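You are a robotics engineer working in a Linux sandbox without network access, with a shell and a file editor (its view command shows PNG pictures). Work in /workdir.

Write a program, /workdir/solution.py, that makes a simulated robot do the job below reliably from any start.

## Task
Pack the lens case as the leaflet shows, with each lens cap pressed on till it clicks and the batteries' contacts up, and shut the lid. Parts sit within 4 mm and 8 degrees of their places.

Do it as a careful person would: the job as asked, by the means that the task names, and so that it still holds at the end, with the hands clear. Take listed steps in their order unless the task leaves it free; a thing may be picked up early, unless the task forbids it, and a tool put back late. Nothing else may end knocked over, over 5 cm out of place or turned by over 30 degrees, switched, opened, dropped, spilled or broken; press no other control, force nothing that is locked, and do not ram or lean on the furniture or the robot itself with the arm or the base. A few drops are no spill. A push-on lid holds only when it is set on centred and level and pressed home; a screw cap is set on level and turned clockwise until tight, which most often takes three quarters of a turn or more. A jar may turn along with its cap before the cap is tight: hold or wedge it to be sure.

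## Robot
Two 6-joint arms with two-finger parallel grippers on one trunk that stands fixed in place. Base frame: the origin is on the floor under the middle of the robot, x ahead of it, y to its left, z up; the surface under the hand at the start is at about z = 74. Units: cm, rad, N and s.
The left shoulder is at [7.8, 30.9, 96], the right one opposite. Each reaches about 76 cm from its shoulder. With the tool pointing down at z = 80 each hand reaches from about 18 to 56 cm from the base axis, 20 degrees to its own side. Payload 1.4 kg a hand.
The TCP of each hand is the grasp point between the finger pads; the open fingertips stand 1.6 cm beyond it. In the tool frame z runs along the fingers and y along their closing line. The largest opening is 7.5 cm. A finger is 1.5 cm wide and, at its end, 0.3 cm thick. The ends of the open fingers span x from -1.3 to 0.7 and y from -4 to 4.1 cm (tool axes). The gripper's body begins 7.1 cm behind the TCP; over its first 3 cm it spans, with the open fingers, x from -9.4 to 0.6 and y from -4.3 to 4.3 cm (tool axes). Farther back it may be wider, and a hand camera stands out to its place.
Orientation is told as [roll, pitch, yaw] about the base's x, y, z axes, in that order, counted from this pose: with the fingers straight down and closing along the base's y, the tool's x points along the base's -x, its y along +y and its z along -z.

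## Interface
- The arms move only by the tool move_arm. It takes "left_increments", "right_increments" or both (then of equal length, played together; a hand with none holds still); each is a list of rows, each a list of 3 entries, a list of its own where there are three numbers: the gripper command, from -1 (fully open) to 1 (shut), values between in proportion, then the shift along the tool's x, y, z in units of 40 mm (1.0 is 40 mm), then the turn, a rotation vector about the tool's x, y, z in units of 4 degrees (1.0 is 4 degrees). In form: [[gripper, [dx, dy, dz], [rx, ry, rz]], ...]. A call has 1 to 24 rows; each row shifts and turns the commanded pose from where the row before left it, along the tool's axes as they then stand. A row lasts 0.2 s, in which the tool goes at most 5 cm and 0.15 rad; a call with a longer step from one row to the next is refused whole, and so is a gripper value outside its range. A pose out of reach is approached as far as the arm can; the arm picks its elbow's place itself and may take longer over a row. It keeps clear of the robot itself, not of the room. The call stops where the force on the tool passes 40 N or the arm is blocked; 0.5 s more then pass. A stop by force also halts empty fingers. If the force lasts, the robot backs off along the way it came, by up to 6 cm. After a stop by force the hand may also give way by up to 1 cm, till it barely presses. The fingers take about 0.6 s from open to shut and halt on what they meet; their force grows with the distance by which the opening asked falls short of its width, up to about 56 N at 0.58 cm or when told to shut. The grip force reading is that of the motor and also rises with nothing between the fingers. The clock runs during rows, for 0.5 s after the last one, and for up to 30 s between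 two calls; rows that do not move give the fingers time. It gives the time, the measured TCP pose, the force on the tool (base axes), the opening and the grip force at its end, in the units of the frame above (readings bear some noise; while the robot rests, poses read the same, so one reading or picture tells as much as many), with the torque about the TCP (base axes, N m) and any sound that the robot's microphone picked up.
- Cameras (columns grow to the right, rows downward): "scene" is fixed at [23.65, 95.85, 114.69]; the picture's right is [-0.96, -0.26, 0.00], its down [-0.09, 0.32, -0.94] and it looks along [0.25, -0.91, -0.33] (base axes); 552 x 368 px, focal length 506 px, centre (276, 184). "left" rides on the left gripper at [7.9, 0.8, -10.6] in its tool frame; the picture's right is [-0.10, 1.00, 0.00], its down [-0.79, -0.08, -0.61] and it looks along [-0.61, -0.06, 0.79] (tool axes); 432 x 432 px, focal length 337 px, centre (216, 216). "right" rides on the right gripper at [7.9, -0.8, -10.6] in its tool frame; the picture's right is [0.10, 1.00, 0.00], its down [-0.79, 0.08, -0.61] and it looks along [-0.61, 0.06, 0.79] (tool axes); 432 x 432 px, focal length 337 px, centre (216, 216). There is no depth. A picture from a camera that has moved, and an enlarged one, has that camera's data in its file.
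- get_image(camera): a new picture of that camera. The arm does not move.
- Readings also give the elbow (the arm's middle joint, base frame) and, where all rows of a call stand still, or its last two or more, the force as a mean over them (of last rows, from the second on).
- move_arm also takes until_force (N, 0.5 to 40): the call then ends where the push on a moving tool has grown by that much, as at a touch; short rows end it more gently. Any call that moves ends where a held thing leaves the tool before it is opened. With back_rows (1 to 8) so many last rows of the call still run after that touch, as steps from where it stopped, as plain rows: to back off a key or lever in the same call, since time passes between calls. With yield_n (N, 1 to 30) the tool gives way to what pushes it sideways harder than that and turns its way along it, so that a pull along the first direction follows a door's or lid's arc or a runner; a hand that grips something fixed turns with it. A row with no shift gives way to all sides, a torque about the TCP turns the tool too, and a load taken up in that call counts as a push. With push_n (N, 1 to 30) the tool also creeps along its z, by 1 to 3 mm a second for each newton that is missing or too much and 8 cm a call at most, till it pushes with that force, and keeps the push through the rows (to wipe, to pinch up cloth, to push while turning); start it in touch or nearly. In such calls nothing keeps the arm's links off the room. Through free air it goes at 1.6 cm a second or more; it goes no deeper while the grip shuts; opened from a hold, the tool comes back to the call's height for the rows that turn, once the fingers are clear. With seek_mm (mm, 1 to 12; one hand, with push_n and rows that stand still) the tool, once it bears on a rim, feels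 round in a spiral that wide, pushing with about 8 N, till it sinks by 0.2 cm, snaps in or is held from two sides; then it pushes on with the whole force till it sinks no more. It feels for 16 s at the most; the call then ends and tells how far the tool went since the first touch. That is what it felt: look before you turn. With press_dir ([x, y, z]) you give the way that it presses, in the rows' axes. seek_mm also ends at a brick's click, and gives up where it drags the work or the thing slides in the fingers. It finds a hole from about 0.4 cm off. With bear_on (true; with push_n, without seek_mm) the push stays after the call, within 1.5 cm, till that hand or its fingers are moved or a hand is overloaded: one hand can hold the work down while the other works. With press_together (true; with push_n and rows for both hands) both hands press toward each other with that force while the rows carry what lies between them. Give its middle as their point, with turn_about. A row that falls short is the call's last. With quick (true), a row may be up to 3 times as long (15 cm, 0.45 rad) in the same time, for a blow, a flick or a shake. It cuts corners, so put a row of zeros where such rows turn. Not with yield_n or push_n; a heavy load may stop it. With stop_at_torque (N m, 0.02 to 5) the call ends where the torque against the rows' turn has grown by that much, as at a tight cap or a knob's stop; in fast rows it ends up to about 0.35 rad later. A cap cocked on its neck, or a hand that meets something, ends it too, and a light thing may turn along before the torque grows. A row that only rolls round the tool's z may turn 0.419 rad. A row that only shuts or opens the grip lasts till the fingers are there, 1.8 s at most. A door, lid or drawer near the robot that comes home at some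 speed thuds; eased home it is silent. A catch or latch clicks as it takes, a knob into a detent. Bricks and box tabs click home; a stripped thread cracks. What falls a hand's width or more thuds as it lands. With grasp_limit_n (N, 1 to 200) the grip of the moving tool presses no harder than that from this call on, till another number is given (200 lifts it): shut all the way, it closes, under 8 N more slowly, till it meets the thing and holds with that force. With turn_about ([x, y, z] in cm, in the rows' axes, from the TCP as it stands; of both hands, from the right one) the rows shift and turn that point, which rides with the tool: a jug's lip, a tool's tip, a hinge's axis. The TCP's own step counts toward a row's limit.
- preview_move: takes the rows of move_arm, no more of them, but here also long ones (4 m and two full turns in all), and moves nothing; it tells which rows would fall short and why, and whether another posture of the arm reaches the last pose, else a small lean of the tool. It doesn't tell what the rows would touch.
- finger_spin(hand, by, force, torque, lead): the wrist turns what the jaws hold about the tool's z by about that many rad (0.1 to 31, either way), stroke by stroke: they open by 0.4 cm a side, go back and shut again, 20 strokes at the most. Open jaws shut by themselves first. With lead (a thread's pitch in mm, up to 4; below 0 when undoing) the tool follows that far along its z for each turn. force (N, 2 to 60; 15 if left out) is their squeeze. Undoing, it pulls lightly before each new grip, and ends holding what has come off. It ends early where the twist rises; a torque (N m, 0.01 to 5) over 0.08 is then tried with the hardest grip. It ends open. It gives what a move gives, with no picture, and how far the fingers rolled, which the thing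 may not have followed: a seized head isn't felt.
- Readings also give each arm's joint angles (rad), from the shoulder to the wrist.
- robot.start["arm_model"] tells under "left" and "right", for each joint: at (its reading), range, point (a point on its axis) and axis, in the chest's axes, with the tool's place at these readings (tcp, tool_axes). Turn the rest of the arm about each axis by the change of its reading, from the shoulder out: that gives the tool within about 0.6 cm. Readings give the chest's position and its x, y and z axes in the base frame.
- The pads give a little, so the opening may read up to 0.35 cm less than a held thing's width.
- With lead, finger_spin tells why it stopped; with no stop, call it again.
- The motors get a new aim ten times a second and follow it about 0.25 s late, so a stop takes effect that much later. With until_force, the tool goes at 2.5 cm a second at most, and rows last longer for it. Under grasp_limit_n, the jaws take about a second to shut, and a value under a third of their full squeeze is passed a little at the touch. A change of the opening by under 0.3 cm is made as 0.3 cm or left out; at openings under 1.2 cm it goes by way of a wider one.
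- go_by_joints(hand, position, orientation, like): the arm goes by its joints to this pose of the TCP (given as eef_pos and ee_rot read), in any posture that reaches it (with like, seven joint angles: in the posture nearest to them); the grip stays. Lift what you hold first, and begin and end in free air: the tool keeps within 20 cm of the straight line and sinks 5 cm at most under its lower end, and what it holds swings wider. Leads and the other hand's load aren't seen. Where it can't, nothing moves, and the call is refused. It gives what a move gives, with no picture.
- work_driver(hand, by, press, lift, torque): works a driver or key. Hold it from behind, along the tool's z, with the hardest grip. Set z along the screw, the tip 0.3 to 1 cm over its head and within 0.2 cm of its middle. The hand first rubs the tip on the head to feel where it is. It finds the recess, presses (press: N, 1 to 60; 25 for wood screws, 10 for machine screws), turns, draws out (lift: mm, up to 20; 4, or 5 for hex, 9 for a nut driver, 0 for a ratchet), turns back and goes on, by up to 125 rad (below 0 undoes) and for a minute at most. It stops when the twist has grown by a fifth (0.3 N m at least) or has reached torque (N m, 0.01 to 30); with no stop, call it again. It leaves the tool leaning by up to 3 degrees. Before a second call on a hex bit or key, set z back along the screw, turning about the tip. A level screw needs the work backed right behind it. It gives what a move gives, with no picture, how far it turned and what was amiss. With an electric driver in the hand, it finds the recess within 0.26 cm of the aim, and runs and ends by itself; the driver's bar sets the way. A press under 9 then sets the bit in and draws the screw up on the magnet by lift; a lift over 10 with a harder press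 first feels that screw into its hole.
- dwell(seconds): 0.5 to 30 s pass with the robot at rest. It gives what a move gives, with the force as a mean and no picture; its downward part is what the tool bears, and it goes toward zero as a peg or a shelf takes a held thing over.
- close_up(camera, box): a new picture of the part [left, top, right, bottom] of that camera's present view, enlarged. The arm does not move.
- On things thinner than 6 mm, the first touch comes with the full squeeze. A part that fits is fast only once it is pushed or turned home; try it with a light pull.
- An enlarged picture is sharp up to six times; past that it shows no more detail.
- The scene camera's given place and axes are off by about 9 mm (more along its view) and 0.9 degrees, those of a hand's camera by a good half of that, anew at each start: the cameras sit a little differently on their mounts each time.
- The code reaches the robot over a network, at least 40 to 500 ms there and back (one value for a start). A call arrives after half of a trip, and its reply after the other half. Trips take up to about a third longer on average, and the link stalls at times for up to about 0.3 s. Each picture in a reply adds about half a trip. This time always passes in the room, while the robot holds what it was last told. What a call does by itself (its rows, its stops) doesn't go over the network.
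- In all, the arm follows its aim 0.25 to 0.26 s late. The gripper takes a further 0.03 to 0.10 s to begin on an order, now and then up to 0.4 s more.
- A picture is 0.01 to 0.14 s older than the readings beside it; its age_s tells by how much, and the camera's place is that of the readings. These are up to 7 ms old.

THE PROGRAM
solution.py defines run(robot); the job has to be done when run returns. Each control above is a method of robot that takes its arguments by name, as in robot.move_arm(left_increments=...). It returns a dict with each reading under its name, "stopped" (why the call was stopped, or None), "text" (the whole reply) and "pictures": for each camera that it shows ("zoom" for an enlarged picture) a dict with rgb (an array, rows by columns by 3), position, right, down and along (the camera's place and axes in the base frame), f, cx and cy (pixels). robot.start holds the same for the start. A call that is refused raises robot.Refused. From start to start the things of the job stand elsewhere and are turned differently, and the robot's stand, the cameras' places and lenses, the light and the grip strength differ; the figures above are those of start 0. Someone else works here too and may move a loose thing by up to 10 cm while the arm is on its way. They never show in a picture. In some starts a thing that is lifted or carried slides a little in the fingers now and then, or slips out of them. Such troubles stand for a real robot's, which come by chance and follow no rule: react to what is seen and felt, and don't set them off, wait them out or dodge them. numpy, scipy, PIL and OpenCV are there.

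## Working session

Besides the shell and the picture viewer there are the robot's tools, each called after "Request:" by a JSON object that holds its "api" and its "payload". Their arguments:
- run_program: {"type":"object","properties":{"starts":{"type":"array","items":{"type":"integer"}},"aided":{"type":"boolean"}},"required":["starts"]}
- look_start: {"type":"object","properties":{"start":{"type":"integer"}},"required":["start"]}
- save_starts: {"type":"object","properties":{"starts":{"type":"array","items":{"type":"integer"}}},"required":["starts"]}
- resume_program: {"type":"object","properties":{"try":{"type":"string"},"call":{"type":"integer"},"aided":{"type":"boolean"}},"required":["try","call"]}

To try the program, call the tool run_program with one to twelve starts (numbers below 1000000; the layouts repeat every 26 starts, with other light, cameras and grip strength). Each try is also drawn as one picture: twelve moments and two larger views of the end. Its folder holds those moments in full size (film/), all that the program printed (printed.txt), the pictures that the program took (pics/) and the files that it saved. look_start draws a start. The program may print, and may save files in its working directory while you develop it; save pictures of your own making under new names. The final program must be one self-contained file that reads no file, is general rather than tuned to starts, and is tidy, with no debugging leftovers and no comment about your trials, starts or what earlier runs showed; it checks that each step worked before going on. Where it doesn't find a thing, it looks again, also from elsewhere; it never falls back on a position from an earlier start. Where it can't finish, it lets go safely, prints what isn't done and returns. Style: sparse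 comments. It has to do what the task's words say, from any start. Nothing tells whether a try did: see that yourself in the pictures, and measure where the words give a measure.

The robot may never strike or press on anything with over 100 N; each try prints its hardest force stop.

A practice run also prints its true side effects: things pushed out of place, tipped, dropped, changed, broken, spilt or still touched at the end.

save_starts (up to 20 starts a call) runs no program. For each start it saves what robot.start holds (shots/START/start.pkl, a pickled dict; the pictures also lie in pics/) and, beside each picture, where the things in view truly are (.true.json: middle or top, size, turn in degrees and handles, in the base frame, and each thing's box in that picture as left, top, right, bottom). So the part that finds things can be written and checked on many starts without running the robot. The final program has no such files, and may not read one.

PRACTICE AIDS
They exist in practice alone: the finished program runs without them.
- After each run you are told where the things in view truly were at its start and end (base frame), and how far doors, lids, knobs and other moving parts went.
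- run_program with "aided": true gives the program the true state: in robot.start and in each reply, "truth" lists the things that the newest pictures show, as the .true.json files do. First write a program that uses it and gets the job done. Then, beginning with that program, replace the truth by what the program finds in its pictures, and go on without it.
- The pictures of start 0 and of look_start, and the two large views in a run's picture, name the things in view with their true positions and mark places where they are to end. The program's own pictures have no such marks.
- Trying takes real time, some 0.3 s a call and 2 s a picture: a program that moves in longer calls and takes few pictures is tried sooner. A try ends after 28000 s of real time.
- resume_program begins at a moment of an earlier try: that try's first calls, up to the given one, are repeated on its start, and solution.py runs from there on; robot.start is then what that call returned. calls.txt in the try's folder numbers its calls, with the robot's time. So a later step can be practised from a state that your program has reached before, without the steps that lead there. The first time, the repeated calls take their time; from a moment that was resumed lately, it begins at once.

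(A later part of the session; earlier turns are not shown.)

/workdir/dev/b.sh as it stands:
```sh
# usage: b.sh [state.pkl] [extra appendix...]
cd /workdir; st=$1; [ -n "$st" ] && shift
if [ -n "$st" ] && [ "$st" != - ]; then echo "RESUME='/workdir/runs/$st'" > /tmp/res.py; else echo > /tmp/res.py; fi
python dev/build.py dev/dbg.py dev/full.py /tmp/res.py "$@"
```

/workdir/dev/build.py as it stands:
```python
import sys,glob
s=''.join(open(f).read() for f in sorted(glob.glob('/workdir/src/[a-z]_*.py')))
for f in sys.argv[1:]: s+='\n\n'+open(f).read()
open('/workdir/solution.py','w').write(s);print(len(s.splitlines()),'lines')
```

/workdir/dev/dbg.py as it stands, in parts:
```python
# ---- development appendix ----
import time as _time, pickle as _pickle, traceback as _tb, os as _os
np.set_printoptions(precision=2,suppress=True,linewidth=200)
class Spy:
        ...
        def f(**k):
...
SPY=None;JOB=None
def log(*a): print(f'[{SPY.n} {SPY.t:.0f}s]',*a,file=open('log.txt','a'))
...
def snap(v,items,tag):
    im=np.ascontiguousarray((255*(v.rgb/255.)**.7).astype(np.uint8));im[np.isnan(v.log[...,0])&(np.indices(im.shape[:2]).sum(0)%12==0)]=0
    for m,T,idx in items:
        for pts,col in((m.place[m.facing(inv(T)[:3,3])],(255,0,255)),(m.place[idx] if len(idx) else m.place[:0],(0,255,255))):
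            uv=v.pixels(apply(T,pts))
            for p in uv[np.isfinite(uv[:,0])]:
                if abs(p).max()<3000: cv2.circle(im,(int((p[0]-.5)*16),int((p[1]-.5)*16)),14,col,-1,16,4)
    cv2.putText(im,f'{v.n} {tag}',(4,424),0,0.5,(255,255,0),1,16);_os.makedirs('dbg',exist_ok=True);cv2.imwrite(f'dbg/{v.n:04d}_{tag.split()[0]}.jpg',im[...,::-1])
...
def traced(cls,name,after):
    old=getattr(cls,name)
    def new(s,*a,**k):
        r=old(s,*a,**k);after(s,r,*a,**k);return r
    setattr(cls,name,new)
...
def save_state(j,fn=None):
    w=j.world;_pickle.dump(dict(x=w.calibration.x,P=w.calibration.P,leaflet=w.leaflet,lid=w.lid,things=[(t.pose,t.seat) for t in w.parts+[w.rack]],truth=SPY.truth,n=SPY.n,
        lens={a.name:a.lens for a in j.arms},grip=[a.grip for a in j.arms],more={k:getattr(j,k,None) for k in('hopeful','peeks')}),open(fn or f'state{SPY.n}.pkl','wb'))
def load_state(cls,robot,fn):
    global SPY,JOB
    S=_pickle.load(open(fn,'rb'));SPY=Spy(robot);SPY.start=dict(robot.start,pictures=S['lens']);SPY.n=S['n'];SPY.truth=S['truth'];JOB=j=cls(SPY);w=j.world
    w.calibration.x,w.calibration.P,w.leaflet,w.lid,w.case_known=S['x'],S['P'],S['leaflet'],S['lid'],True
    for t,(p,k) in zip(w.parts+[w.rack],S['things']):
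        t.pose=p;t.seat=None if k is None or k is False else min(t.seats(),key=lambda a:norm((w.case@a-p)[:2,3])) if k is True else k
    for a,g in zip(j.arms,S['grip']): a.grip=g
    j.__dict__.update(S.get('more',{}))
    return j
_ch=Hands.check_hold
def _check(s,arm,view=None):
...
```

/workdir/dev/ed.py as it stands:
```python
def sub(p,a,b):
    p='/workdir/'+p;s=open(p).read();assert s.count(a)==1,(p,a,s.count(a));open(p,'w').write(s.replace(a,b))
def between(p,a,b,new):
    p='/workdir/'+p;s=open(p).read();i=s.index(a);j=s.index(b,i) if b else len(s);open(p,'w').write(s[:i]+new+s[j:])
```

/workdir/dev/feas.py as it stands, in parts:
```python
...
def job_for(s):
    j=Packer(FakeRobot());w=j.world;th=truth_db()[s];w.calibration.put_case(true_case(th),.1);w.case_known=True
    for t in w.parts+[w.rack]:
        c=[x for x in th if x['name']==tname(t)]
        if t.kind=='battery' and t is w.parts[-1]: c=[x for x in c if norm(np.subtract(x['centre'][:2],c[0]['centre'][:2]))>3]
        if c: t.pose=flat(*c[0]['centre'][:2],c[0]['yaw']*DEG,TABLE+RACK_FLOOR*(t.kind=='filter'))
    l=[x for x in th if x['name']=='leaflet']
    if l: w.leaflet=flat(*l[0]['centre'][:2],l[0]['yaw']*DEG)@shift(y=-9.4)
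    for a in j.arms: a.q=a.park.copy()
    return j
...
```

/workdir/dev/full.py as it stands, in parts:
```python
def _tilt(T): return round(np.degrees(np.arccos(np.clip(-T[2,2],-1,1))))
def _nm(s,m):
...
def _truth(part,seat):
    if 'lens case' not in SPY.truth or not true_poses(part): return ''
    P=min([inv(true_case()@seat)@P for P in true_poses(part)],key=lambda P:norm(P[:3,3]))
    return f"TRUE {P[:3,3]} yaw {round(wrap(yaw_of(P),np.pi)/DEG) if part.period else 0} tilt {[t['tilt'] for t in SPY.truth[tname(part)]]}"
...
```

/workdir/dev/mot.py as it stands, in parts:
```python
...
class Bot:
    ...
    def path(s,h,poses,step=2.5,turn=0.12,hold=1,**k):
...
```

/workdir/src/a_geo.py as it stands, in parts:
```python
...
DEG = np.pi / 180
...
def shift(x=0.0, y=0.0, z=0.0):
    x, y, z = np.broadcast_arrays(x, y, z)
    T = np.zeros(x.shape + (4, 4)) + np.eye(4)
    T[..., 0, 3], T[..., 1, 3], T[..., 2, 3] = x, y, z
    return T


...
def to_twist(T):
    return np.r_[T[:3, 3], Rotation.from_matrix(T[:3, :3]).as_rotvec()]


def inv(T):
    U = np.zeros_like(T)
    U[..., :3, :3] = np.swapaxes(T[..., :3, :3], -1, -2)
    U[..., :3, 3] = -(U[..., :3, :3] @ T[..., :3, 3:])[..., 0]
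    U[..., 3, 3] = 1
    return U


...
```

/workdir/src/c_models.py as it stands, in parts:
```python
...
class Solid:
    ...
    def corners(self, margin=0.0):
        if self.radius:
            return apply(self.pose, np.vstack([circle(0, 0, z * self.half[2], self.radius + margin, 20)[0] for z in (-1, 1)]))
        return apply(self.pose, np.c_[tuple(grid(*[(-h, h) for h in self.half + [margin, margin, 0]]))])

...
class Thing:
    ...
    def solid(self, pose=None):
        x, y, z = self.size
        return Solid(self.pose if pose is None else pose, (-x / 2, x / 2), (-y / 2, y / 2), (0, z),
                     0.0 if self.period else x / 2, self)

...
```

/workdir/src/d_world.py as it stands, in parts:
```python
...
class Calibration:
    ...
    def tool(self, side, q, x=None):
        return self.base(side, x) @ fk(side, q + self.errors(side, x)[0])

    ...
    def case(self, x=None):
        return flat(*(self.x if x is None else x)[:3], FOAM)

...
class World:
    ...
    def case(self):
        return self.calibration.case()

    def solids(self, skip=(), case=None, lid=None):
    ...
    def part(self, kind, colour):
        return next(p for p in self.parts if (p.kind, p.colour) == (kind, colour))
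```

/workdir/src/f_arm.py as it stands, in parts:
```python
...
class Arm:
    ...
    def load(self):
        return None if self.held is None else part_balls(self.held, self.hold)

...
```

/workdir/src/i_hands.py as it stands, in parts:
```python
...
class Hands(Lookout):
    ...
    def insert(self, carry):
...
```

```bash
cd /workdir; python - <<'E'
import sys;sys.path.insert(0,'dev')
from ed import *
between('dev/full.py','_ch=Hands.check_hold','def _tilt','''def dump(v,tag,**k):
    _os.makedirs('views',exist_ok=True);w=JOB.world
    _pickle.dump(dict(png=cv2.imencode('.jpg',v.rgb,[cv2.IMWRITE_JPEG_QUALITY,96])[1],f=v.f,centre=v.centre,q=v.q,width=v.width,side=v.arm.side,x=w.calibration.x.copy(),truth=SPY.now,**k),open(f'views/{v.n:04d}_{tag}.pkl','wb'))
_ch=Hands.check_hold
def _check(s,arm,view=None):
    old=arm.hold;view=view or s.view(arm,arm.held.solid(arm.tool@arm.hold).corners(0.6));r=_ch(s,arm,view);f=view.last;new=arm.hold
    snap(view,[(f.model,f.pose,f.index)],f'hold s{f.support:.2f} n{f.count}');dump(view,'hold',part=arm.held.name,first=arm.first_hold,old=old,new=new)
    d=to_twist(shift(z=-1.1)@new@inv(arm.first_hold)@shift(z=1.1))
    log(f'  hold s{f.support:.2f} n{f.count} w{arm.width} shift',d[:3],'turn',d[3:]/DEG);return r
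Hands.check_hold=_check
def _seat(s,r,arm,part):
    view,poses,scores=r;k=scores.argmax();seated=s.world.case@part.seat;d=(inv(seated)@poses[k])[:3,3]
    snap(view,[(part.close,inv(view.pose)@poses[k],[])],f'seat {scores[k]:.2f}');dump(view,'seat',part=part.name,seat=part.seat,things=[(t.pose,t.seat) for t in s.world.parts])
    log(f'  seat {scores[k]:.2f}',d,_truth(part,part.seat))
traced(Hands,'check_seat',_seat)
traced(World,'measure_table',lambda s,r,v:log('  table',s.table.ravel(),'cal',s.calibration.x[3:]*np.tile([57.3]*6+[1,1,1,57.3,57.3,57.3]*2,2)))
''')
sub('dev/dbg.py','''        new={}
''','''        new={}
        if x.get('truth'): print(_json.dumps([s.n,s.t,[{k:t[k] for k in('name','centre','yaw','tilt','foot_top_z','now') if k in t} for t in x['truth']]]),file=open('truth.jsonl','a'))
''')
sub('dev/dbg.py','import time as _time,','import json as _json, time as _time,')
sub('dev/dbg.py','lid=w.lid,','lid=w.lid,table=w.table,')
sub('dev/dbg.py',"    for t,(p,k) in zip(","    w.table=S.get('table',np.array([[25.,-40],[70,40]]))\n    for t,(p,k) in zip(")
sub('dev/feas.py',"    for a in j.arms: a.q","    C=np.vstack([x.corners() for x in w.solids(('lid','leaflet'))])[:,:2];w.table=np.array([C.min(0),C.max(0)]);w.table[0,0]=25 if s in(6,8,9,15,17,18,19,21,23,25) else 30 if s in(3,10,20) else 20\n    for a in j.arms: a.q")
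E
cat >> dev/full.py <<'E'
_print=print
def print(*a,**k):
    if 'file' not in k and SPY is not None: log('!!',*a)
    _print(*a,**k)
E
bash dev/b.sh; python -c "import json;print(json.load(open('/workdir/shots/3/pics/000_scene.true.json')))" | head -c 1500
```

```text
2098 lines
{'time_s': 0.0, 'things': [{'name': 'lens case', 'centre': [49.5, -6.2, 75.9], 'size': [31.0, 20.0, 3.8], 'yaw': -83.0, 'tilt': 0, 'foot_top_z': [74.0, 77.8], 'box': [243, 183, 344, 247]}, {'name': 'red-ringed lens', 'centre': [54.7, 16.9, 76.4], 'size': [5.5, 5.5, 4.8], 'yaw': -73.0, 'tilt': 0, 'foot_top_z': [74.0, 78.8], 'box': [191, 213, 203, 230]}, {'name': 'yellow-ringed lens', 'centre': [44.4, 42.1, 76.6], 'size': [5.1, 5.1, 5.2], 'yaw': -91.0, 'tilt': 0, 'foot_top_z': [74.0, 79.2], 'box': [105, 255, 131, 286]}, {'name': 'green-ringed lens', 'centre': [39.7, 30.7, 76.7], 'size': [4.7, 4.7, 5.5], 'yaw': 96.0, 'tilt': 0, 'foot_top_z': [74.0, 79.5], 'box': [162, 250, 184, 280]}, {'name': 'white-ringed lens', 'centre': [46.1, 21.9, 76.9], 'size': [4.3, 4.3, 5.8], 'yaw': 140.0, 'tilt': 0, 'foot_top_z': [74.0, 79.8], 'box': [188, 229, 203, 256]}, {'name': 'orange filter', 'centre': [58.5, 26.3, 77.1], 'size': [0.8, 5.0, 5.0], 'yaw': -73.0, 'tilt': 0, 'foot_top_z': [74.6, 79.6], 'box': [155, 214, 171, 234]}, {'name': 'blue filter', 'centre': [56.0, 34.3, 77.1], 'size': [0.8, 5.0, 5.0], 'yaw': -73.0, 'tilt': 0, 'foot_top_z': [74.6, 79.6], 'box': [129, 227, 143, 246]}, {'name': 'grey filter', 'centre': [57.3, 30.3, 77.1], 'size': [0.8, 5.0, 5.0], 'yaw': -73.0, 'tilt': 0, 'foot_top_z': [74.6, 79.6], 'box': [142, 220, 157, 240]}, {'name': 'camera battery', 'centre': [40.3, -37.9, 76.6], 'size': [3.8, 2.2, 5.2], 'yaw': -8.0, 'tilt': 0, 'foot_top_z': [74.0, 79.2], 'box': [386, 187, Traceback (most recent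 call last):
  File "<stdin>", line 3, in <module>
  File "/workdir/dev/ed.py", line 4, in between
    p='/workdir/'+p;s=open(p).read();i=s.index(a);j=s.index(b,i) if b else len(s);open(p,'w').write(s[:i]+new+s[j:])
                                       ~~~~~~~^^^
ValueError: substring not found
```

Request:
{"api": "run_program", "payload": {"starts": [3,22,2], "aided": true}}

```text
start 3: the program ran to its end; ended at 1230 s after 698 calls; force stops 0; side effects: none; picture: runs/025_start3/film.png
truly, at the start (base frame, cm): lens case middle [49.5, -6.2, 75.9], turned -83.0 degrees; red-ringed lens middle [54.7, 16.9, 76.4], turned -73.0 degrees; yellow-ringed lens middle [44.4, 42.1, 76.6], turned -91.0 degrees; green-ringed lens middle [39.7, 30.7, 76.7], turned 96.0 degrees; white-ringed lens middle [46.1, 21.9, 76.9], turned 140.0 degrees; orange filter middle [58.5, 26.3, 77.1], turned -73.0 degrees; blue filter middle [56.0, 34.3, 77.1], turned -73.0 degrees; grey filter middle [57.3, 30.3, 77.1], turned -73.0 degrees; camera battery middle [40.3, -37.9, 76.6], turned -8.0 degrees; camera battery middle [41.4, -25.9, 76.6], turned -177.0 degrees; red lens cap middle [64.6, -43.3, 74.7], turned 179.0 degrees; yellow lens cap middle [70.2, -25.2, 74.7], turned -78.0 degrees; green lens cap middle [56.1, -34.7, 74.7], turned 12.0 degrees; white lens cap middle [47.6, -45.0, 74.7], turned -123.0 degrees; lens case lid middle [65.3, -4.3, 85.5], turned to 108.0 degrees (shut 0.0, open 108.0); filter rack middle [57.3, 30.3, 75.0], turned -73.0 degrees
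truly, at the end (base frame, cm): lens case middle [49.6, -6.2, 75.9], turned -83.0 degrees; camera battery middle [48.1, -16.8, 77.4], turned 97.0 degrees; camera battery middle [47.2, -10.0, 77.4], turned -83.0 degrees
truly, parts that move: lens case lid turns from 0 (shut) to 108 (open) degrees: 108 at the start, -0 to 108 on the way, -0 at the end
the yellow lens does not go in
the green lens does not go in

start 22: the program ran to its end; ended at 1083 s after 579 calls; force stops 0; side effects: none; picture: runs/025_start22/film.png
truly, at the start (base frame, cm): lens case middle [38.1, 0.0, 75.9], turned -90.0 degrees; red-ringed lens middle [30.7, 25.0, 76.4], turned -84.0 degrees; yellow-ringed lens middle [50.8, 41.0, 76.6], turned 71.0 degrees; green-ringed lens middle [35.1, 42.7, 76.7], turned -130.0 degrees; white-ringed lens middle [30.1, 34.7, 76.9], turned -120.0 degrees; orange filter middle [47.4, 24.5, 77.1], turned -111.0 degrees; blue filter middle [50.4, 32.4, 77.1], turned -111.0 degrees; grey filter middle [48.9, 28.5, 77.1], turned -111.0 degrees; camera battery middle [58.7, -30.3, 76.6], turned 54.0 degrees; camera battery middle [46.2, -25.8, 76.6], turned -128.0 degrees; red lens cap middle [27.2, -23.6, 74.7], turned -163.0 degrees; yellow lens cap middle [53.9, -21.9, 74.7], turned 44.0 degrees; green lens cap middle [35.4, -23.4, 74.7], turned 60.0 degrees; lens case lid middle [54.0, -0.1, 85.5], turned to 108.0 degrees (shut 0.0, open 108.0); filter rack middle [48.9, 28.5, 75.0], turned -111.0 degrees
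truly, at the end (base frame, cm): lens case middle [35.0, 1.4, 75.9], turned -96.0 degrees; red-ringed lens middle [41.5, 11.6, 77.2], turned -163.0 degrees; yellow-ringed lens middle [40.8, 4.1, 77.4], turned -34.0 degrees; green-ringed lens middle [40.0, -3.1, 77.5], turned 134.0 degrees; orange filter middle [33.6, 13.1, 77.3], turned -96.0 degrees; blue filter middle [33.2, 9.1, 77.3], turned -96.0 degrees; grey filter middle [32.8, 5.2, 77.3], turned -96.0 degrees; camera battery middle [31.9, -1.8, 77.4], turned 84.0 degrees; red lens cap middle [41.5, 11.6, 79.2], turned -25.0 degrees; yellow lens cap middle [40.8, 4.1, 79.6], turned 147.0 degrees; green lens cap middle [40.0, -3.1, 79.9], turned 107.0 degrees; filter rack middle [48.9, 28.3, 75.0], turned -111.0 degrees
truly, parts that move: lens case lid turns from 0 (shut) to 108 (open) degrees: 108 at the start, -0 to 108 on the way, -0 at the end
the grip on the yellow lens failed

start 2: the program ran to its end; ended at 622 s after 381 calls; force stops 0; side effects: none; picture: runs/025_start2/film.png
truly, at the start (base frame, cm): lens case middle [48.7, -11.7, 75.9], turned 176.0 degrees; red-ringed lens middle [33.0, 31.8, 76.4], turned 22.0 degrees; yellow-ringed lens middle [29.7, 12.4, 76.6], turned -156.0 degrees; green-ringed lens middle [55.4, 29.8, 76.7], turned 2.0 degrees; white-ringed lens middle [34.4, 22.9, 76.9], turned 96.0 degrees; orange filter middle [48.3, 8.8, 77.1], turned -117.0 degrees; blue filter middle [52.1, 16.3, 77.1], turned -117.0 degrees; grey filter middle [50.2, 12.5, 77.1], turned -117.0 degrees; camera battery middle [24.5, -41.6, 76.6], turned 176.0 degrees; camera battery middle [59.6, -36.2, 76.6], turned -167.0 degrees; red lens cap middle [39.3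, -45.2, 74.7], turned 126.0 degrees; yellow lens cap middle [34.3, -31.8, 74.7], turned -74.0 degrees; green lens cap middle [27.4, -15.0, 74.7], turned -113.0 degrees; white lens cap middle [48.7, -39.2, 74.7], turned 67.0 degrees; lens case lid middle [47.5, -27.6, 85.5], turned to 108.0 degrees (shut 0.0, open 108.0); filter rack middle [50.2, 12.5, 75.0], turned -117.0 degrees
truly, at the end (base frame, cm): lens case middle [48.7, -11.7, 75.9], turned 176.0 degrees; red-ringed lens middle [58.9, -18.0, 77.2], turned -55.0 degrees; yellow-ringed lens middle [51.6, -17.5, 77.4], turned 164.0 degrees; green-ringed lens middle [44.4, -17.0, 77.5], turned -57.0 degrees; white-ringed lens middle [37.1, -16.4, 77.7], turned 74.0 degrees; camera battery middle [24.5, -41.6, 76.6], turned 176.0 degrees; camera battery middle [52.6, -45.4, 76.6], turned 169.0 degrees; red lens cap middle [58.9, -18.0, 79.2], turned 158.0 degrees; yellow lens cap middle [34.3, -31.8, 74.7], turned -74.0 degrees; lens case lid middle [47.5, -27.6, 85.5], turned to 108.0 degrees (shut 0.0, open 108.0); leaflet middle [77.8, 19.1, 87.3], turned -88.0 degrees
truly, parts that move: lens case lid turns from 0 (shut) to 108 (open) degrees: 108 at the start, 65.9 to 108 on the way, 108 at the end
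the yellow cap is not where it was
the yellow cap is not where it was
the yellow cap is not where it was
the yellow cap is out of reach
the yellow cap is out of reach
the yellow cap is out of reach
the yellow cap is out of reach
the yellow cap is out of reach
the yellow cap is out of reach
the yellow cap is out of reach
the yellow cap is out of reach
the yellow cap is out of reach
the yellow cap is out of reach
the yellow cap is out of reach
the yellow cap is out of reach
the yellow cap is out of reach
the yellow cap is out of reach
the yellow cap is out of reach
the yellow cap is out of reach
the yellow cap is out of reach
the yellow cap is out of reach
Not finished: the yellow cap is out of reach
```

```bash
cd /workdir; grep -n "^_ch=\|^def _tilt" dev/*.py; cat runs/025_start3/log.txt | cut -c1-170
```

```text
dev/dbg.py:73:_ch=Hands.check_hold
dev/full.py:1:def _tilt(T): return round(np.degrees(np.arccos(np.clip(-T[2,2],-1,1))))
[66 111s]   search True [] leaflet True
[66 111s] MOVE red lens left tilt 24 cost 2.1 from [55.18 17.26] err 0.08 SEAT
[70 151s] refit red lens m0.73 s0.85 moved [-0.02 -0.05  0.23]
[76 161s] hold s0.93 n69 w4.8 top [ 0.12 -0.01  1.07] turn [-0.1  -0.59  0.04]
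[79 165s] hold s0.95 n70 w4.8 top [ 0.12 -0.01  1.08] turn [-0.1   0.14  0.04]
[79 165s]   sight unseen 0 est [-0.35  0.05  7.45] TRUE [-0.26  0.28  7.2 ] yaw 0 tilt [1]
[86 173s] hold s0.84 n63 w4.8 top [0.19 0.   0.92] turn [ 0.12  1.57 -0.06]
[86 173s]   sight unseen 0 est [ 0.01 -0.22  4.05] TRUE [0.23 0.12 3.7 ] yaw 0 tilt [1]
[90 182s]   IN False h 2.65  [ 0.9 -0.8  3.6]
[93 185s] hold s0.84 n62 w4.8 top [0.19 0.01 0.93] turn [ 0.06 -0.09 -0.03]
[96 188s] hold s0.85 n63 w4.8 top [0.19 0.01 0.92] turn [-0.09  0.01  0.04]
[96 188s]   sight unseen 0 est [ 0.01 -0.03  4.07] TRUE [0.15 0.33 3.7 ] yaw 0 tilt [1]
[100 196s]   IN False h 2.48  [ 3.  -0.8  5.1]
[103 199s] hold s1.00 n75 w4.8 top [0.19 0.01 0.92] turn [-0.07 -0.06  0.04]
[107 203s] hold s0.85 n63 w4.8 top [0.2  0.02 0.91] turn [-0.13  0.16  0.06]
[107 203s]   sight unseen 0 est [ 0.1  -0.04  4.03] TRUE [0.25 0.32 3.6 ] yaw 0 tilt [1]
[115 215s]   IN False h 2.70  [-1.8  1.3  3.8]
[118 218s] hold s0.87 n65 w4.8 top [ 0.2 -0.   0.9] turn [ 0.43  0.   -0.2 ]
[122 222s] hold s0.89 n66 w4.8 top [ 0.12 -0.01  1.07] turn [-0.22 -1.61  0.1 ]
[122 222s]   sight unseen 0 est [0.13 0.37 4.  ] TRUE [0.18 0.53 3.7 ] yaw 0 tilt [1]
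[130 235s]   IN True h 0.23  [ 3.7 -1.3  0.8]
[134 240s] MOVE yellow lens left tilt 32 cost 2.7 from [44.64 42.45] err 0.46 SEAT
[137 250s] refit yellow lens m0.93 s0.98 moved [0.02 0.04 0.21]
[142 258s] hold s0.99 n75 w4.4 top [ 0.05 -0.01  1.17] turn [-0.11 -0.38  0.07]
[146 268s] hold s0.91 n69 w4.4 top [ 0.04 -0.    1.21] turn [-0.26  0.1   0.16]
[146 268s]   sight unseen 0 est [-0.94  0.33  6.48] TRUE [-0.79  0.46  6.2 ] yaw 0 tilt [2]
[149 272s] hold s0.91 n68 w4.4 top [ 0.08 -0.01  1.12] turn [ 0.53  0.4  -0.33]
[149 272s]   sight unseen 0 est [ 0.1  -0.26  4.25] TRUE [0.17 0.04 3.9 ] yaw 0 tilt [1]
[154 281s]   IN False h 2.73  [0.3 0.  3.5]
[157 284s] hold s0.78 n59 w4.4 top [ 0.13 -0.01  1.04] turn [-0.1   0.85  0.07]
[161 288s] hold s0.83 n63 w4.4 top [0.09 0.01 1.12] turn [-0.36 -0.36  0.22]
[161 288s]   sight unseen 0 est [0.01 0.1  4.07] TRUE [0.11 0.35 3.7 ] yaw 0 tilt [1]
[166 297s]   IN False h 2.60  [ 1.5 -0.5  4.7]
[169 300s] hold s0.75 n58 w4.4 top [0.17 0.03 1.02] turn [-0.06  1.99  0.03]
[173 304s] hold s0.84 n64 w4.4 top [ 0.03 -0.    1.25] turn [-0.09 -2.77  0.07]
[173 304s]   sight unseen 0 est [0.39 0.33 4.18] TRUE [0.41 0.31 3.9 ] yaw 0 tilt [3]
[176 311s]   IN False h 2.61  [-2.1  1.   2.5]
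[179 314s] hold s0.86 n65 w4.4 top [0.09 0.   1.12] turn [ 0.26  0.73 -0.16]
[183 318s] hold s0.84 n64 w4.4 top [ 0.1 -0.   1.1] turn [ 0.18  0.1  -0.11]
[183 318s]   sight unseen 0 est [0.15 0.07 4.02] TRUE [0.31 0.32 3.7 ] yaw 0 tilt [1]
[185 324s]   IN False h 2.71  [ 0.  -1.7  2.2]
[188 327s] hold s0.83 n63 w4.4 top [ 0.1  -0.01  1.09] turn [ 0.08  0.01 -0.05]
[191 329s] hold s0.83 n62 w4.4 top [ 0.07 -0.01  1.15] turn [-0.11 -0.48  0.06]
[191 329s]   sight unseen 0 est [-0.06 -0.    4.18] TRUE [-0.02  0.16  3.9 ] yaw 0 tilt [1]
[194 336s]   IN False h 2.63  [ 3.  -1.2  6.1]
[197 340s] hold s0.84 n64 w4.4 top [0.11 0.01 1.07] turn [-0.12  0.77  0.08]
[197 340s] !! the yellow lens does not go in
[197 340s] RECOVER
[201 346s] hold s0.92 n70 w4.4 top [ 0.04 -0.    1.22] turn [-0.13 -1.13  0.08]
[203 352s] hold s0.89 n67 w4.4 top [ 0.13 -0.01  1.22] turn [ 0.16  0.26 -0.1 ]
[210 363s] refit yellow lens m0.83 s0.93 moved [-0.21  0.12  0.26]
[210 363s] MOVE white lens left tilt 0 cost 3.3 from [46.56 22.24] err 0.18 aside [38.23 16.17]
[213 370s] refit white lens m0.86 s0.96 moved [-0.28  0.02  0.26]
[218 379s] hold s1.00 n61 w3.6 top [ 0.1  -0.01  0.79] turn [-0.17 -0.34  0.  ]
[220 382s] hold s1.00 n61 w3.6 top [ 0.1  -0.01  0.78] turn [-0.05 -0.02 -0.  ]
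[227 394s] refit white lens m0.91 s0.96 moved [-0.15  0.07  0.25]
[227 394s] MOVE white lens right tilt 24 cost 1.8 from [38.18 16.16] err 0.43 SEAT
[231 405s] refit white lens m0.97 s0.98 moved [ 0.24 -0.12  0.01]
[237 415s] hold s0.96 n76 w3.6 top [ 0.16 -0.    1.22] turn [ 0.63 -0.68 -0.29]
[240 420s] hold s0.95 n74 w3.6 top [ 0.16 -0.    1.19] turn [-0.22 -0.53  0.11]
[240 420s]   sight unseen 1 est [-0.3   0.02  6.53] TRUE [-0.24 -0.09  6.2 ] yaw 0 tilt [1]
[243 423s] hold s0.73 n57 w3.6 top [ 0.2  -0.    1.16] turn [-0.29  2.31  0.13]
[243 423s]   sight unseen 1 est [-0.07 -0.34  4.07] TRUE [-0.03 -0.02  3.7 ] yaw 0 tilt [1]
[246 430s]   IN False h 2.67  [4.1 1.6 2.7]
[249 434s] hold s0.77 n61 w3.6 top [ 0.19 -0.01  1.14] turn [ 0.15 -0.93 -0.07]
[255 439s] hold s0.86 n69 w3.6 top [0.07 0.   1.42] turn [-0.22 -0.89  0.09]
[255 439s]   sight unseen 1 est [-0.13  0.38  3.88] TRUE [-0.    0.18  3.7 ] yaw 0 tilt [1]
[258 448s]   IN True h 0.08  [-0.2  0.2  3.3]
[262 453s] MOVE green lens left tilt 40 cost 3.9 from [40. 31.] err 0.41 SEAT
[266 463s] refit green lens m0.85 s0.97 moved [-0.14 -0.04  0.23]
[273 473s] hold s0.94 n72 w3.98 top [ 0.11 -0.01  1.32] turn [ 0.14 -0.02 -0.12]
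[276 480s] hold s0.94 n72 w3.98 top [ 0.1  -0.01  1.4 ] turn [-0.23  0.68  0.19]
[276 480s]   sight unseen 1 est [-0.13  0.11  6.89] TRUE [ 0.11 -0.05  6.6 ] yaw 0 tilt [1]
[284 489s] hold s0.82 n62 w3.98 top [0.19 0.   1.21] turn [ 0.16  0.89 -0.14]
[284 489s]   sight unseen 1 est [-0.22 -0.46  3.69] TRUE [ 0.   -0.13  3.4 ] yaw 0 tilt [1]
[287 496s]   IN False h 2.87  [ 6.2 -6.2  4.3]
[290 500s] hold s0.84 n64 w3.98 top [0.21 0.02 1.18] turn [-0.19  0.33  0.17]
[294 503s] hold s0.90 n69 w3.98 top [ 0.1  -0.01  1.39] turn [-0.02 -1.14  0.01]
[294 503s]   sight unseen 1 est [0.2  0.18 3.99] TRUE [0.25 0.24 3.8 ] yaw 0 tilt [2]
[297 510s]   IN False h 2.37  [-0.3 -0.7  3.7]
[300 514s] hold s0.74 n56 w3.98 top [ 0.28 -0.01  1.05] turn [ 0.45  1.88 -0.4 ]
[303 516s] hold s0.87 n67 w3.98 top [ 0.13 -0.    1.34] turn [-0.44 -1.42  0.4 ]
[303 516s]   sight unseen 2 est [0.27 0.64 4.35] TRUE [0.39 0.53 3.8 ] yaw 0 tilt [2]
[308 525s]   IN False h 2.63  [ 1.2 -2.1  4.8]
[311 529s] hold s0.80 n61 w3.98 top [0.3  0.01 1.02] turn [ 0.28  1.61 -0.25]
[316 534s] hold s0.90 n69 w3.98 top [ 0.11 -0.01  1.38] turn [-0.29 -1.88  0.26]
[316 534s]   sight unseen 2 est [0.52 0.62 3.92] TRUE [0.5  0.61 3.6 ] yaw 0 tilt [2]
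[319 541s]   IN False h 2.38  [-3.3  2.2  1.1]
[322 544s] hold s0.87 n66 w3.98 top [ 0.18 -0.    1.24] turn [ 0.21  0.74 -0.18]
[325 546s] hold s0.83 n63 w3.98 top [ 0.16 -0.01  1.28] turn [-0.03 -0.12  0.03]
[325 546s]   sight unseen 2 est [-0.06 -0.26  4.06] TRUE [ 0.02 -0.03  3.8 ] yaw 0 tilt [1]
[328 554s]   IN False h 2.44  [-0.1  0.4  5.3]
[331 557s] hold s0.83 n63 w3.98 top [0.17 0.01 1.25] turn [-0.17  0.02  0.15]
[331 557s] !! the green lens does not go in
[331 557s] RECOVER
[335 563s] hold s0.92 n71 w3.98 top [ 0.09 -0.01  1.41] turn [-0.03 -0.7   0.03]
[337 568s] hold s0.88 n68 w3.98 top [ 0.09 -0.01  1.37] turn [ 0.16 -0.59 -0.14]
[343 578s] refit green lens m0.73 s0.86 moved [-0.51  0.47  0.12]
[343 578s] MOVE green lens right tilt 24 cost 1.8 from [ 39.29 -19.47] err 0.16 SEAT
[347 590s] refit green lens m0.52 s0.83 moved [ 0.05 -0.05 -0.06]
[352 598s] hold s0.99 n75 w4.0 top [ 0.03 -0.01  1.1 ] turn [-0.02 -0.43  0.01]
[355 604s] hold s1.00 n78 w3.98 top [ 0.15 -0.01  1.22] turn [-0.01  0.04  0.  ]
[355 604s]   sight unseen 0 est [ 0.04 -0.18  6.63] TRUE [0.03 0.07 6.3 ] yaw 0 tilt [1]
[360 609s] hold s0.81 n63 w3.98 top [ 0.19 -0.01  1.19] turn [-0.12  1.47  0.05]
[360 609s]   sight unseen 0 est [-0.03 -0.28  3.7 ] TRUE [0.03 0.07 3.3 ] yaw 0 tilt [1]
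[362 615s]   IN False h 2.95  [1.6 1.  4. ]
[365 618s] hold s0.96 n75 w3.98 top [ 0.13 -0.01  1.29] turn [ 0.09 -1.32 -0.04]
[369 621s] hold s0.82 n64 w3.98 top [ 0.11 -0.01  1.33] turn [-0.13 -0.43  0.05]
[369 621s]   sight unseen 0 est [-0.26 -0.08  3.88] TRUE [-0.18 -0.01  3.6 ] yaw 0 tilt [1]
[373 631s]   IN True h 0.16  [ 0.1 -0.4  2. ]
[377 635s] MOVE yellow lens left tilt 32 cost 2.6 from [53.84 16.67] err 0.18 SEAT
[381 646s] refit yellow lens m0.86 s0.95 moved [-0.02 -0.03  0.  ]
[386 655s] hold s0.92 n69 w4.4 top [ 0.29 -0.01  1.2 ] turn [-0.22 -0.36  0.14]
[389 660s] hold s0.93 n70 w4.4 top [ 0.29 -0.01  1.2 ] turn [ 0.11  0.1  -0.07]
[389 660s]   sight unseen 0 est [-0.21  0.03  7.03] TRUE [-0.21  0.19  6.8 ] yaw 0 tilt [1]
[392 664s] hold s0.79 n59 w4.4 top [ 0.37 -0.01  1.05] turn [ 0.23  1.26 -0.15]
[392 664s]   sight unseen 0 est [-0.28 -0.03  4.36] TRUE [-0.1   0.27  4.  ] yaw 0 tilt [0]
[396 673s]   IN False h 3.03  [ 5.8 -3.2  2. ]
[399 676s] hold s0.87 n65 w4.4 top [ 0.33 -0.01  1.11] turn [ 0.03 -1.01 -0.02]
[403 680s] hold s0.75 n56 w4.4 top [ 0.34 -0.    1.13] turn [-0.62  0.63  0.39]
[403 680s]   sight unseen 0 est [ 0.04 -0.01  4.21] TRUE [0.28 0.12 3.9 ] yaw 0 tilt [1]
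[407 689s]   IN False h 2.95  [ 1.7 -0.5  2.8]
[410 692s] hold s0.83 n62 w4.4 top [ 0.33 -0.01  1.12] turn [ 0.66 -0.67 -0.42]
[415 697s] hold s0.81 n61 w4.4 top [ 0.34 -0.    1.11] turn [-0.24  0.39  0.16]
[415 697s]   sight unseen 0 est [-0.21  0.09  4.02] TRUE [-0.    0.26  3.7 ] yaw 0 tilt [0]
[417 703s]   IN False h 2.73  [ 3.6 -2.6  7.4]
[420 706s] hold s0.83 n62 w4.4 top [ 0.39 -0.01  1.  ] turn [ 0.33  0.62 -0.23]
[423 708s] hold s0.77 n58 w4.4 top [ 0.33 -0.01  1.12] turn [-0.2  -1.    0.13]
[423 708s]   sight unseen 0 est [0.18 0.28 4.07] TRUE [0.32 0.42 3.7 ] yaw 0 tilt [1]
[431 722s]   IN True h 0.31  [ 1.  -1.1  2.4]
[435 727s] MOVE white cap right tilt 16 cost 2.4 from [ 48.38 -44.66] err 0.51 SEAT
[439 738s] refit white cap m0.85 s0.95 moved [-0.09 -0.1  -0.04]
[444 747s] hold s1.00 n48 w4.17 top [ 0.28 -0.01  1.11] turn [-0.52 -0.08  0.15]
[447 753s] hold s1.00 n48 w4.17 top [ 0.28 -0.01  1.12] turn [ 0.05 -0.06 -0.01]
[447 753s]   sight unseen 0 est [0.44 0.2  3.56] TRUE [0.49 0.12 3.4 ] yaw 0 tilt [1]
[450 756s] hold s1.00 n47 w4.17 top [ 0.28 -0.01  1.12] turn [-0.13 -0.1   0.04]
[450 756s]   sight unseen 0 est [ 0.03 -0.05  2.27] TRUE [ 0.06 -0.13  2.1 ] yaw 0 tilt [0]
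[459 771s] TEXT heard: snap
[459 771s]   IN True h 0.01 heard: snap [ 2.7 -0.1  9.7]
[463 777s] MOVE green cap right tilt 24 cost 2.9 from [ 56.94 -34.36] err 0.51 SEAT
[466 784s] refit green cap m0.98 s0.98 moved [-0.06 -0.17  0.16]
[472 795s] hold s1.00 n49 w4.58 top [ 0.08 -0.01  1.27] turn [-0.12 -0.58  0.06]
[475 801s] hold s1.00 n48 w4.58 top [ 0.09 -0.01  1.25] turn [-0.21 -0.05  0.09]
[475 801s]   sight unseen 0 est [0.5  0.01 3.72] TRUE [0.44 0.12 3.5 ] yaw 0 tilt [1]
[478 804s] hold s1.00 n48 w4.58 top [ 0.13 -0.02  1.19] turn [-0.    0.35  0.  ]
[478 804s]   sight unseen 0 est [0.04 0.03 2.12] TRUE [-0.07  0.08  1.9 ] yaw 0 tilt [1]
[487 820s] TEXT heard: snap
[487 820s]   IN True h -0.05 heard: snap [ 0.7  0.2 10.8]
[491 826s] MOVE red cap right tilt 32 cost 4.0 from [ 65.48 -42.83] err 0.63 SEAT
[495 836s] refit red cap m1.00 s1.00 moved [-0.09 -0.39  0.32]
[500 846s] hold s1.00 n50 w5.38 top [ 0.12 -0.01  0.96] turn [-0.51 -0.6   0.33]
[504 856s] hold s1.00 n50 w5.38 top [ 0.11 -0.03  0.99] turn [ 0.29 -0.22 -0.18]
[504 856s]   sight unseen 0 est [ 0.32 -0.02  3.46] TRUE [0.43 0.1  3.3 ] yaw 0 tilt [0]
[507 860s] hold s1.00 n50 w5.38 top [ 0.13 -0.03  0.96] turn [ 0.01  0.16 -0.01]
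[507 860s]   sight unseen 0 est [0.08 0.05 2.07] TRUE [0.14 0.23 1.9 ] yaw 0 tilt [1]
[512 874s] TEXT heard: snap
[512 874s]   IN True h -0.34 heard: snap [-1.7 -1.3 17.3]
[516 882s] MOVE yellow cap right tilt 48 cost 6.8 from [ 71.13 -24.7 ] err 0.62 SEAT
[520 895s] refit yellow cap m1.00 s1.00 moved [-0.15 -0.06  0.5 ]
[528 908s] hold s1.00 n26 w4.97 top [-0.03 -0.02  1.16] turn [-0.21 -0.39  0.23]
[532 919s] hold s0.73 n19 w4.97 top [0.01 0.01 1.57] turn [ 0.28  5.99 -0.34]
[532 919s]   sight unseen 0 est [-0.61  0.14  3.44] TRUE [-0.65 -0.06  3.7 ] yaw 0 tilt [0]
[536 923s] hold s0.69 n18 w4.97 top [-0.05 -0.    1.69] turn [-0.1   0.01  0.13]
[536 923s]   sight unseen 0 est [0.4  0.24 2.09] TRUE [ 0.25 -0.17  2.  ] yaw 0 tilt [6]
[544 944s] STOP stopped in row 12 (right hand): the arm was blocked; the commanded pose is now the measured one
[544 944s]   IN False h 0.21  [-0.7 -0.3 -0.7]
[547 947s] hold s1.00 n50 w4.97 top [ 0.06 -0.01  0.91] turn [ -0.28 -11.48   0.31]
[551 951s] hold s1.00 n46 w4.97 top [ 0.07 -0.02  0.9 ] turn [ 0.11 -0.06 -0.09]
[551 951s]   sight unseen 0 est [-0.15  0.03  2.37] TRUE [0.07 0.05 2.2 ] yaw 0 tilt [1]
[558 965s] TEXT heard: snap
[558 965s]   IN True h -0.24 heard: snap [-0.3 -0.2  9.6]
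[562 972s] MOVE blue filter left tilt 16 cost 1.7 from [56.31 34.8 ] err 0.35 SEAT
[566 984s] refit rack m0.64 s0.98 moved [ 0.07 -0.03  0.14]
[572 993s] hold s0.88 n43 w0.75 top [-0.06 -0.02  0.71] turn [-0.11 -0.33  0.04]
[575 999s] hold s0.86 n43 w0.75 top [-0.14 -0.04  0.68] turn [-0.38  1.69  0.3 ]
[575 999s]   sight unseen 0 est [-0.01  0.37  7.2 ] TRUE [-0.11  0.41  7.  ] yaw 0 tilt [0]
[578 1003s] hold s0.98 n48 w0.75 top [-0.07 -0.04  0.65] turn [ 0.1  -0.92 -0.14]
[578 1003s]   sight unseen 0 est [-0.1  -0.06  3.95] TRUE [-0.17 -0.08  3.7 ] yaw 0 tilt [1]
[583 1014s]   IN True h 0.15  [ 1.5 -0.1  4.1]
[587 1019s] MOVE orange filter left tilt 16 cost 1.8 from [58.91 26.76] err 0.25 SEAT
[590 1026s] refit rack m0.36 s0.98 moved [0.01 0.1  0.01]
[595 1035s] hold s0.94 n46 w0.72 top [-0.14 -0.03  0.52] turn [-0.25  0.03  0.02]
[598 1041s] hold s0.91 n42 w0.72 top [-0.19 -0.04  0.53] turn [ 0.09  1.05 -0.13]
[598 1041s]   sight unseen 0 est [0.18 0.19 7.49] TRUE [0.03 0.18 7.3 ] yaw 0 tilt [1]
[603 1047s] hold s0.96 n47 w0.72 top [-0.15 -0.04  0.53] turn [ 0.06 -0.95  0.08]
[603 1047s]   sight unseen 0 est [-0.05  0.03  3.75] TRUE [-0.09 -0.01  3.6 ] yaw 0 tilt [1]
[606 1056s]   IN True h 0.14  [ 1.  -0.3  2.7]
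[610 1060s] MOVE grey filter left tilt 16 cost 2.1 from [57.65 30.86] err 0.38 SEAT
[613 1066s] refit rack m0.77 s1.00 moved [ 0.02 -0.11  0.01]
[618 1075s] hold s0.94 n46 w0.72 top [-0.14 -0.03  0.46] turn [-0.45  0.19  0.16]
[621 1081s] hold s1.00 n47 w0.72 top [-0.2  -0.05  0.63] turn [-0.04  0.75  0.19]
[621 1081s]   sight unseen 0 est [-0.1  -0.01  7.29] TRUE [-0.24 -0.06  7.2 ] yaw 0 tilt [0]
[624 1085s] hold s0.94 n46 w0.72 top [-0.19 -0.04  0.62] turn [ 0.13 -0.15 -0.2 ]
[624 1085s]   sight unseen 0 est [-0.03  0.03  3.92] TRUE [-0.13  0.02  3.8 ] yaw 0 tilt [0]
[627 1094s]   IN True h 0.12  [ 1.5 -0.1  3.2]
[631 1099s] MOVE battery right tilt 0 cost 1.5 from [ 41.04 -37.67] err 0.46 SEAT
[635 1109s] refit battery m1.00 s1.00 moved [-0.09 -0.07 -0.15]
[643 1121s] hold s0.98 n48 w2.15 top [-0.19 -0.02  0.36] turn [-0.13  0.08  0.09]
[646 1127s] hold s0.84 n41 w2.15 top [-0.12 -0.02  0.29] turn [-0.07  0.99  0.17]
[646 1127s]   sight unseen 0 est [0.37 0.24 7.1 ] TRUE [0.26 0.09 7.2 ] yaw -1 tilt [0, 0]
[649 1130s] hold s0.90 n44 w2.15 top [-0.16 -0.03  0.31] turn [-0.01 -1.1  -0.11]
[649 1130s]   sight unseen 0 est [-0.14 -0.18  4.07] TRUE [-0.09 -0.27  4.1 ] yaw 0 tilt [1, 0]
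[657 1143s]   IN True h -0.02 heard: snap [-0.4  0.5  1.3]
[661 1148s] MOVE battery right tilt 8 cost 1.5 from [ 42.2  -25.56] err 0.45 SEAT
[664 1155s] refit battery m0.99 s1.00 moved [-0.02 -0.25 -0.07]
[671 1165s] hold s1.00 n49 w2.15 top [-0.08 -0.02  0.67] turn [-0.23  0.2   0.16]
[674 1172s] hold s0.78 n38 w2.15 top [-0.07 -0.03  0.64] turn [-0.01 -1.27  0.06]
[674 1172s]   sight unseen 0 est [-0.1   0.47  7.19] TRUE [ 6.74 -0.07  0.  ] yaw 0 tilt [0, 1]
[677 1175s] hold s0.88 n43 w2.15 top [-0.05 -0.03  0.64] turn [-0.01  1.15 -0.06]
[677 1175s]   sight unseen 0 est [ 0.12 -0.22  3.97] TRUE [ 0.26 -0.28  4.1 ] yaw 0 tilt [0, 1]
[681 1184s]   IN True h -0.19 heard: snap [0.5 0.1 3.1]
[685 1188s] MOVE lid left 0 1.4 [-15.5  -15.     0.     0.3    0.6   -0.4    0.45   1.57]
[694 1219s] TEXT heard: thud
[696 1224s]   lid 0.0 [-0.0]
[698 1230s] END cpu 133
```

```bash
cd /workdir; sed -n '/MOVE red cap/,$p' runs/025_start2/log.txt | cut -c1-170 | head -60; grep -B3 -A10 -m1 RECOVER runs/025_start22/log.txt | cut -c1-170; grep "MOVE\|IN " runs/025_start22/log.txt
```

```text
[324 531s] MOVE red cap right tilt 16 cost 2.7 from [ 39.21 -45.35] err 0.54 SEAT
[328 540s] refit red cap m0.95 s0.95 moved [ 0.03 -0.12 -0.  ]
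[336 550s] hold s0.93 n42 w5.37 top [0.13 0.01 1.09] turn [ 0.11 -0.12 -0.03]
[340 560s] hold s1.00 n45 w5.37 top [0.14 0.   1.07] turn [ 0.08  0.14 -0.02]
[340 560s]   sight unseen 0 est [-0.2   0.26  3.67] TRUE [-0.31  0.34  3.5 ] yaw 0 tilt [1]
[347 566s] hold s0.98 n44 w5.37 top [0.14 0.   1.07] turn [ 0.03 -0.19 -0.01]
[347 566s]   sight unseen 0 est [ 0.03 -0.08  2.19] TRUE [ 0.01 -0.03  2.1 ] yaw 0 tilt [0]
[358 582s] TEXT heard: snap
[358 582s]   IN True h -0.19 heard: snap [-1.9 -0.5 16. ]
[362 589s] !! the yellow cap is out of reach
[362 589s] RECOVER
[365 594s] !! the yellow cap is out of reach
[365 594s] RECOVER
[366 596s] !! the yellow cap is out of reach
[366 596s] RECOVER
[367 598s] !! the yellow cap is out of reach
[367 598s] RECOVER
[368 600s] !! the yellow cap is out of reach
[368 600s] RECOVER
[369 601s] !! the yellow cap is out of reach
[369 601s] RECOVER
[370 603s] !! the yellow cap is out of reach
[370 603s] RECOVER
[371 604s] !! the yellow cap is out of reach
[371 604s] RECOVER
[372 606s] !! the yellow cap is out of reach
[372 606s] RECOVER
[373 608s] !! the yellow cap is out of reach
[373 608s] RECOVER
[374 610s] !! the yellow cap is out of reach
[374 610s] RECOVER
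[375 611s] !! the yellow cap is out of reach
[375 611s] RECOVER
[376 613s] !! the yellow cap is out of reach
[376 613s] RECOVER
[377 615s] !! the yellow cap is out of reach
[377 615s] RECOVER
[378 617s] !! the yellow cap is out of reach
[378 617s] RECOVER
[379 618s] !! the yellow cap is out of reach
[379 618s] RECOVER
[380 620s] !! the yellow cap is out of reach
[380 620s] RECOVER
[381 622s] !! the yellow cap is out of reach
[381 622s] !! Not finished: the yellow cap is out of reach
[381 622s] END cpu 114
[187 396s] MOVE yellow lens left tilt 8 cost 1.1 from [50.72 41.25] err 0.24 SEAT
[190 404s] refit yellow lens m0.87 s0.96 moved [0.08 0.01 0.36]
[195 413s] !! the grip on the yellow lens failed
[195 413s] RECOVER
[198 418s] MOVE red lens left tilt 0 cost 1.4 from [30.44 25.28] err 0.26 SEAT
[201 423s] refit red lens m0.78 s0.90 moved [ 0.17 -0.16 -0.  ]
[207 432s] hold s0.86 n57 w4.8 top [0.07 0.02 0.88] turn [ 0.23  1.27 -0.01]
[210 437s] hold s0.91 n59 w4.8 top [0.05 0.02 0.94] turn [ 0.09 -1.21  0.  ]
[210 437s]   sight unseen 0 est [ 0.07 -0.1   6.58] TRUE [ 0.1  -0.08  6.2 ] yaw 0 tilt [2]
[213 440s] hold s0.80 n53 w4.8 top [0.05 0.03 0.93] turn [-0.22  1.24  0.  ]
[213 440s]   sight unseen 0 est [-0.08 -0.22  4.19] TRUE [ 0.11 -0.18  3.8 ] yaw 0 tilt [1]
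[216 448s]   IN True h 0.29  [ 0.  -0.5  3.5]
[220 452s] MOVE white lens left tilt 16 cost 1.5 from [29.71 34.71] err 0.24 SEAT
[223 459s] refit white lens m0.86 s0.99 moved [0.37 0.22 0.2 ]
[96 212s] MOVE drag right [ 3.5 -4. ] [-0.92  0.38] 3 from [39.21  0.09] -90 to [36.68  0.93] -95
[117 255s] MOVE lid right 65 0.8 [ 13.   -17.6    1.57   0.3    0.    -0.6    0.58  -1.57]
[126 280s] MOVE white cap right tilt 32 cost 5.9 from [56.29  1.  ] err 0.33 aside [ 38.57 -30.38]
[146 318s] MOVE lid right 108 0.8 [ 13.   -17.6    1.57   0.3    0.    -0.6    0.58  -1.57]
[158 346s] MOVE green lens left tilt 8 cost 1.1 from [34.86 42.77] err 0.33 SEAT
[183 391s]   IN True h 0.29  [ 1.  -1.1  1.1]
[187 396s] MOVE yellow lens left tilt 8 cost 1.1 from [50.72 41.25] err 0.24 SEAT
[198 418s] MOVE red lens left tilt 0 cost 1.4 from [30.44 25.28] err 0.26 SEAT
[216 448s]   IN True h 0.29  [ 0.  -0.5  3.5]
[220 452s] MOVE white lens left tilt 16 cost 1.5 from [29.71 34.71] err 0.24 SEAT
[239 487s]   IN False h 2.73  [-4.   6.2  2.7]
[260 512s]   IN False h 2.50  [0.  0.  1.3]
[275 530s]   IN False h 2.53  [ 2.1 -0.3  1. ]
[289 548s]   IN True h 0.32  [ 1.3 -1.3  1.6]
[293 553s] MOVE yellow lens left tilt 8 cost 1.2 from [50.79 41.25] err 0.29 SEAT
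[316 595s]   IN True h 0.11  [-1.1  0.7  0.1]
[320 599s] MOVE green cap right tilt 0 cost 1.2 from [ 35.21 -23.31] err 0.08 SEAT
[347 648s]   IN True h -0.02 heard: snap [ 1.8  1.6 10.3]
[351 653s] MOVE white cap right tilt 8 cost 1.4 from [ 38.96 -30.26] err 0.48 SEAT
[375 700s]   IN True h -0.12 heard: snap [ 0.6 -0.2 10.3]
[379 705s] MOVE yellow cap right tilt 8 cost 2.0 from [ 53.93 -21.64] err 0.35 SEAT
[405 760s]   IN True h -0.14 heard: snap [-0.4  1.3 14.5]
[409 766s] MOVE red cap left tilt 24 cost 3.7 from [ 27.09 -23.4 ] err 0.19 SEAT
[433 814s]   IN True h -0.09 heard: snap [-1.4  1.1  9.9]
[437 820s] MOVE orange filter left tilt 0 cost 1.3 from [47.36 24.81] err 0.28 SEAT
[459 862s]   IN True h 0.01 heard: snap [ 1.6 -1.2  6.5]
[463 866s] MOVE grey filter left tilt 0 cost 1.3 from [48.74 28.27] err 0.09 SEAT
[488 911s]   IN True h 0.05 heard: snap [-1.6  0.5  3.6]
[492 915s] MOVE blue filter left tilt 0 cost 1.3 from [50.3  32.44] err 0.24 SEAT
[511 954s]   IN True h 0.11 heard: snap [0.2 0.5 6.2]
[515 959s] MOVE battery right tilt 0 cost 1.3 from [ 46.05 -25.68] err 0.09 SEAT
[536 995s]   IN True h -0.04 heard: snap [ 1.9 -0.4  3.5]
[540 1000s] MOVE battery right tilt 16 cost 1.8 from [ 58.68 -30.21] err 0.2 SEAT
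[561 1040s]   IN True h -0.05 heard: snap [ 0.2 -0.3  5.7]
[565 1045s] MOVE lid right 0 1.1 [ 15.5  -15.     3.14  -0.3    0.     0.     0.58   1.57]
```

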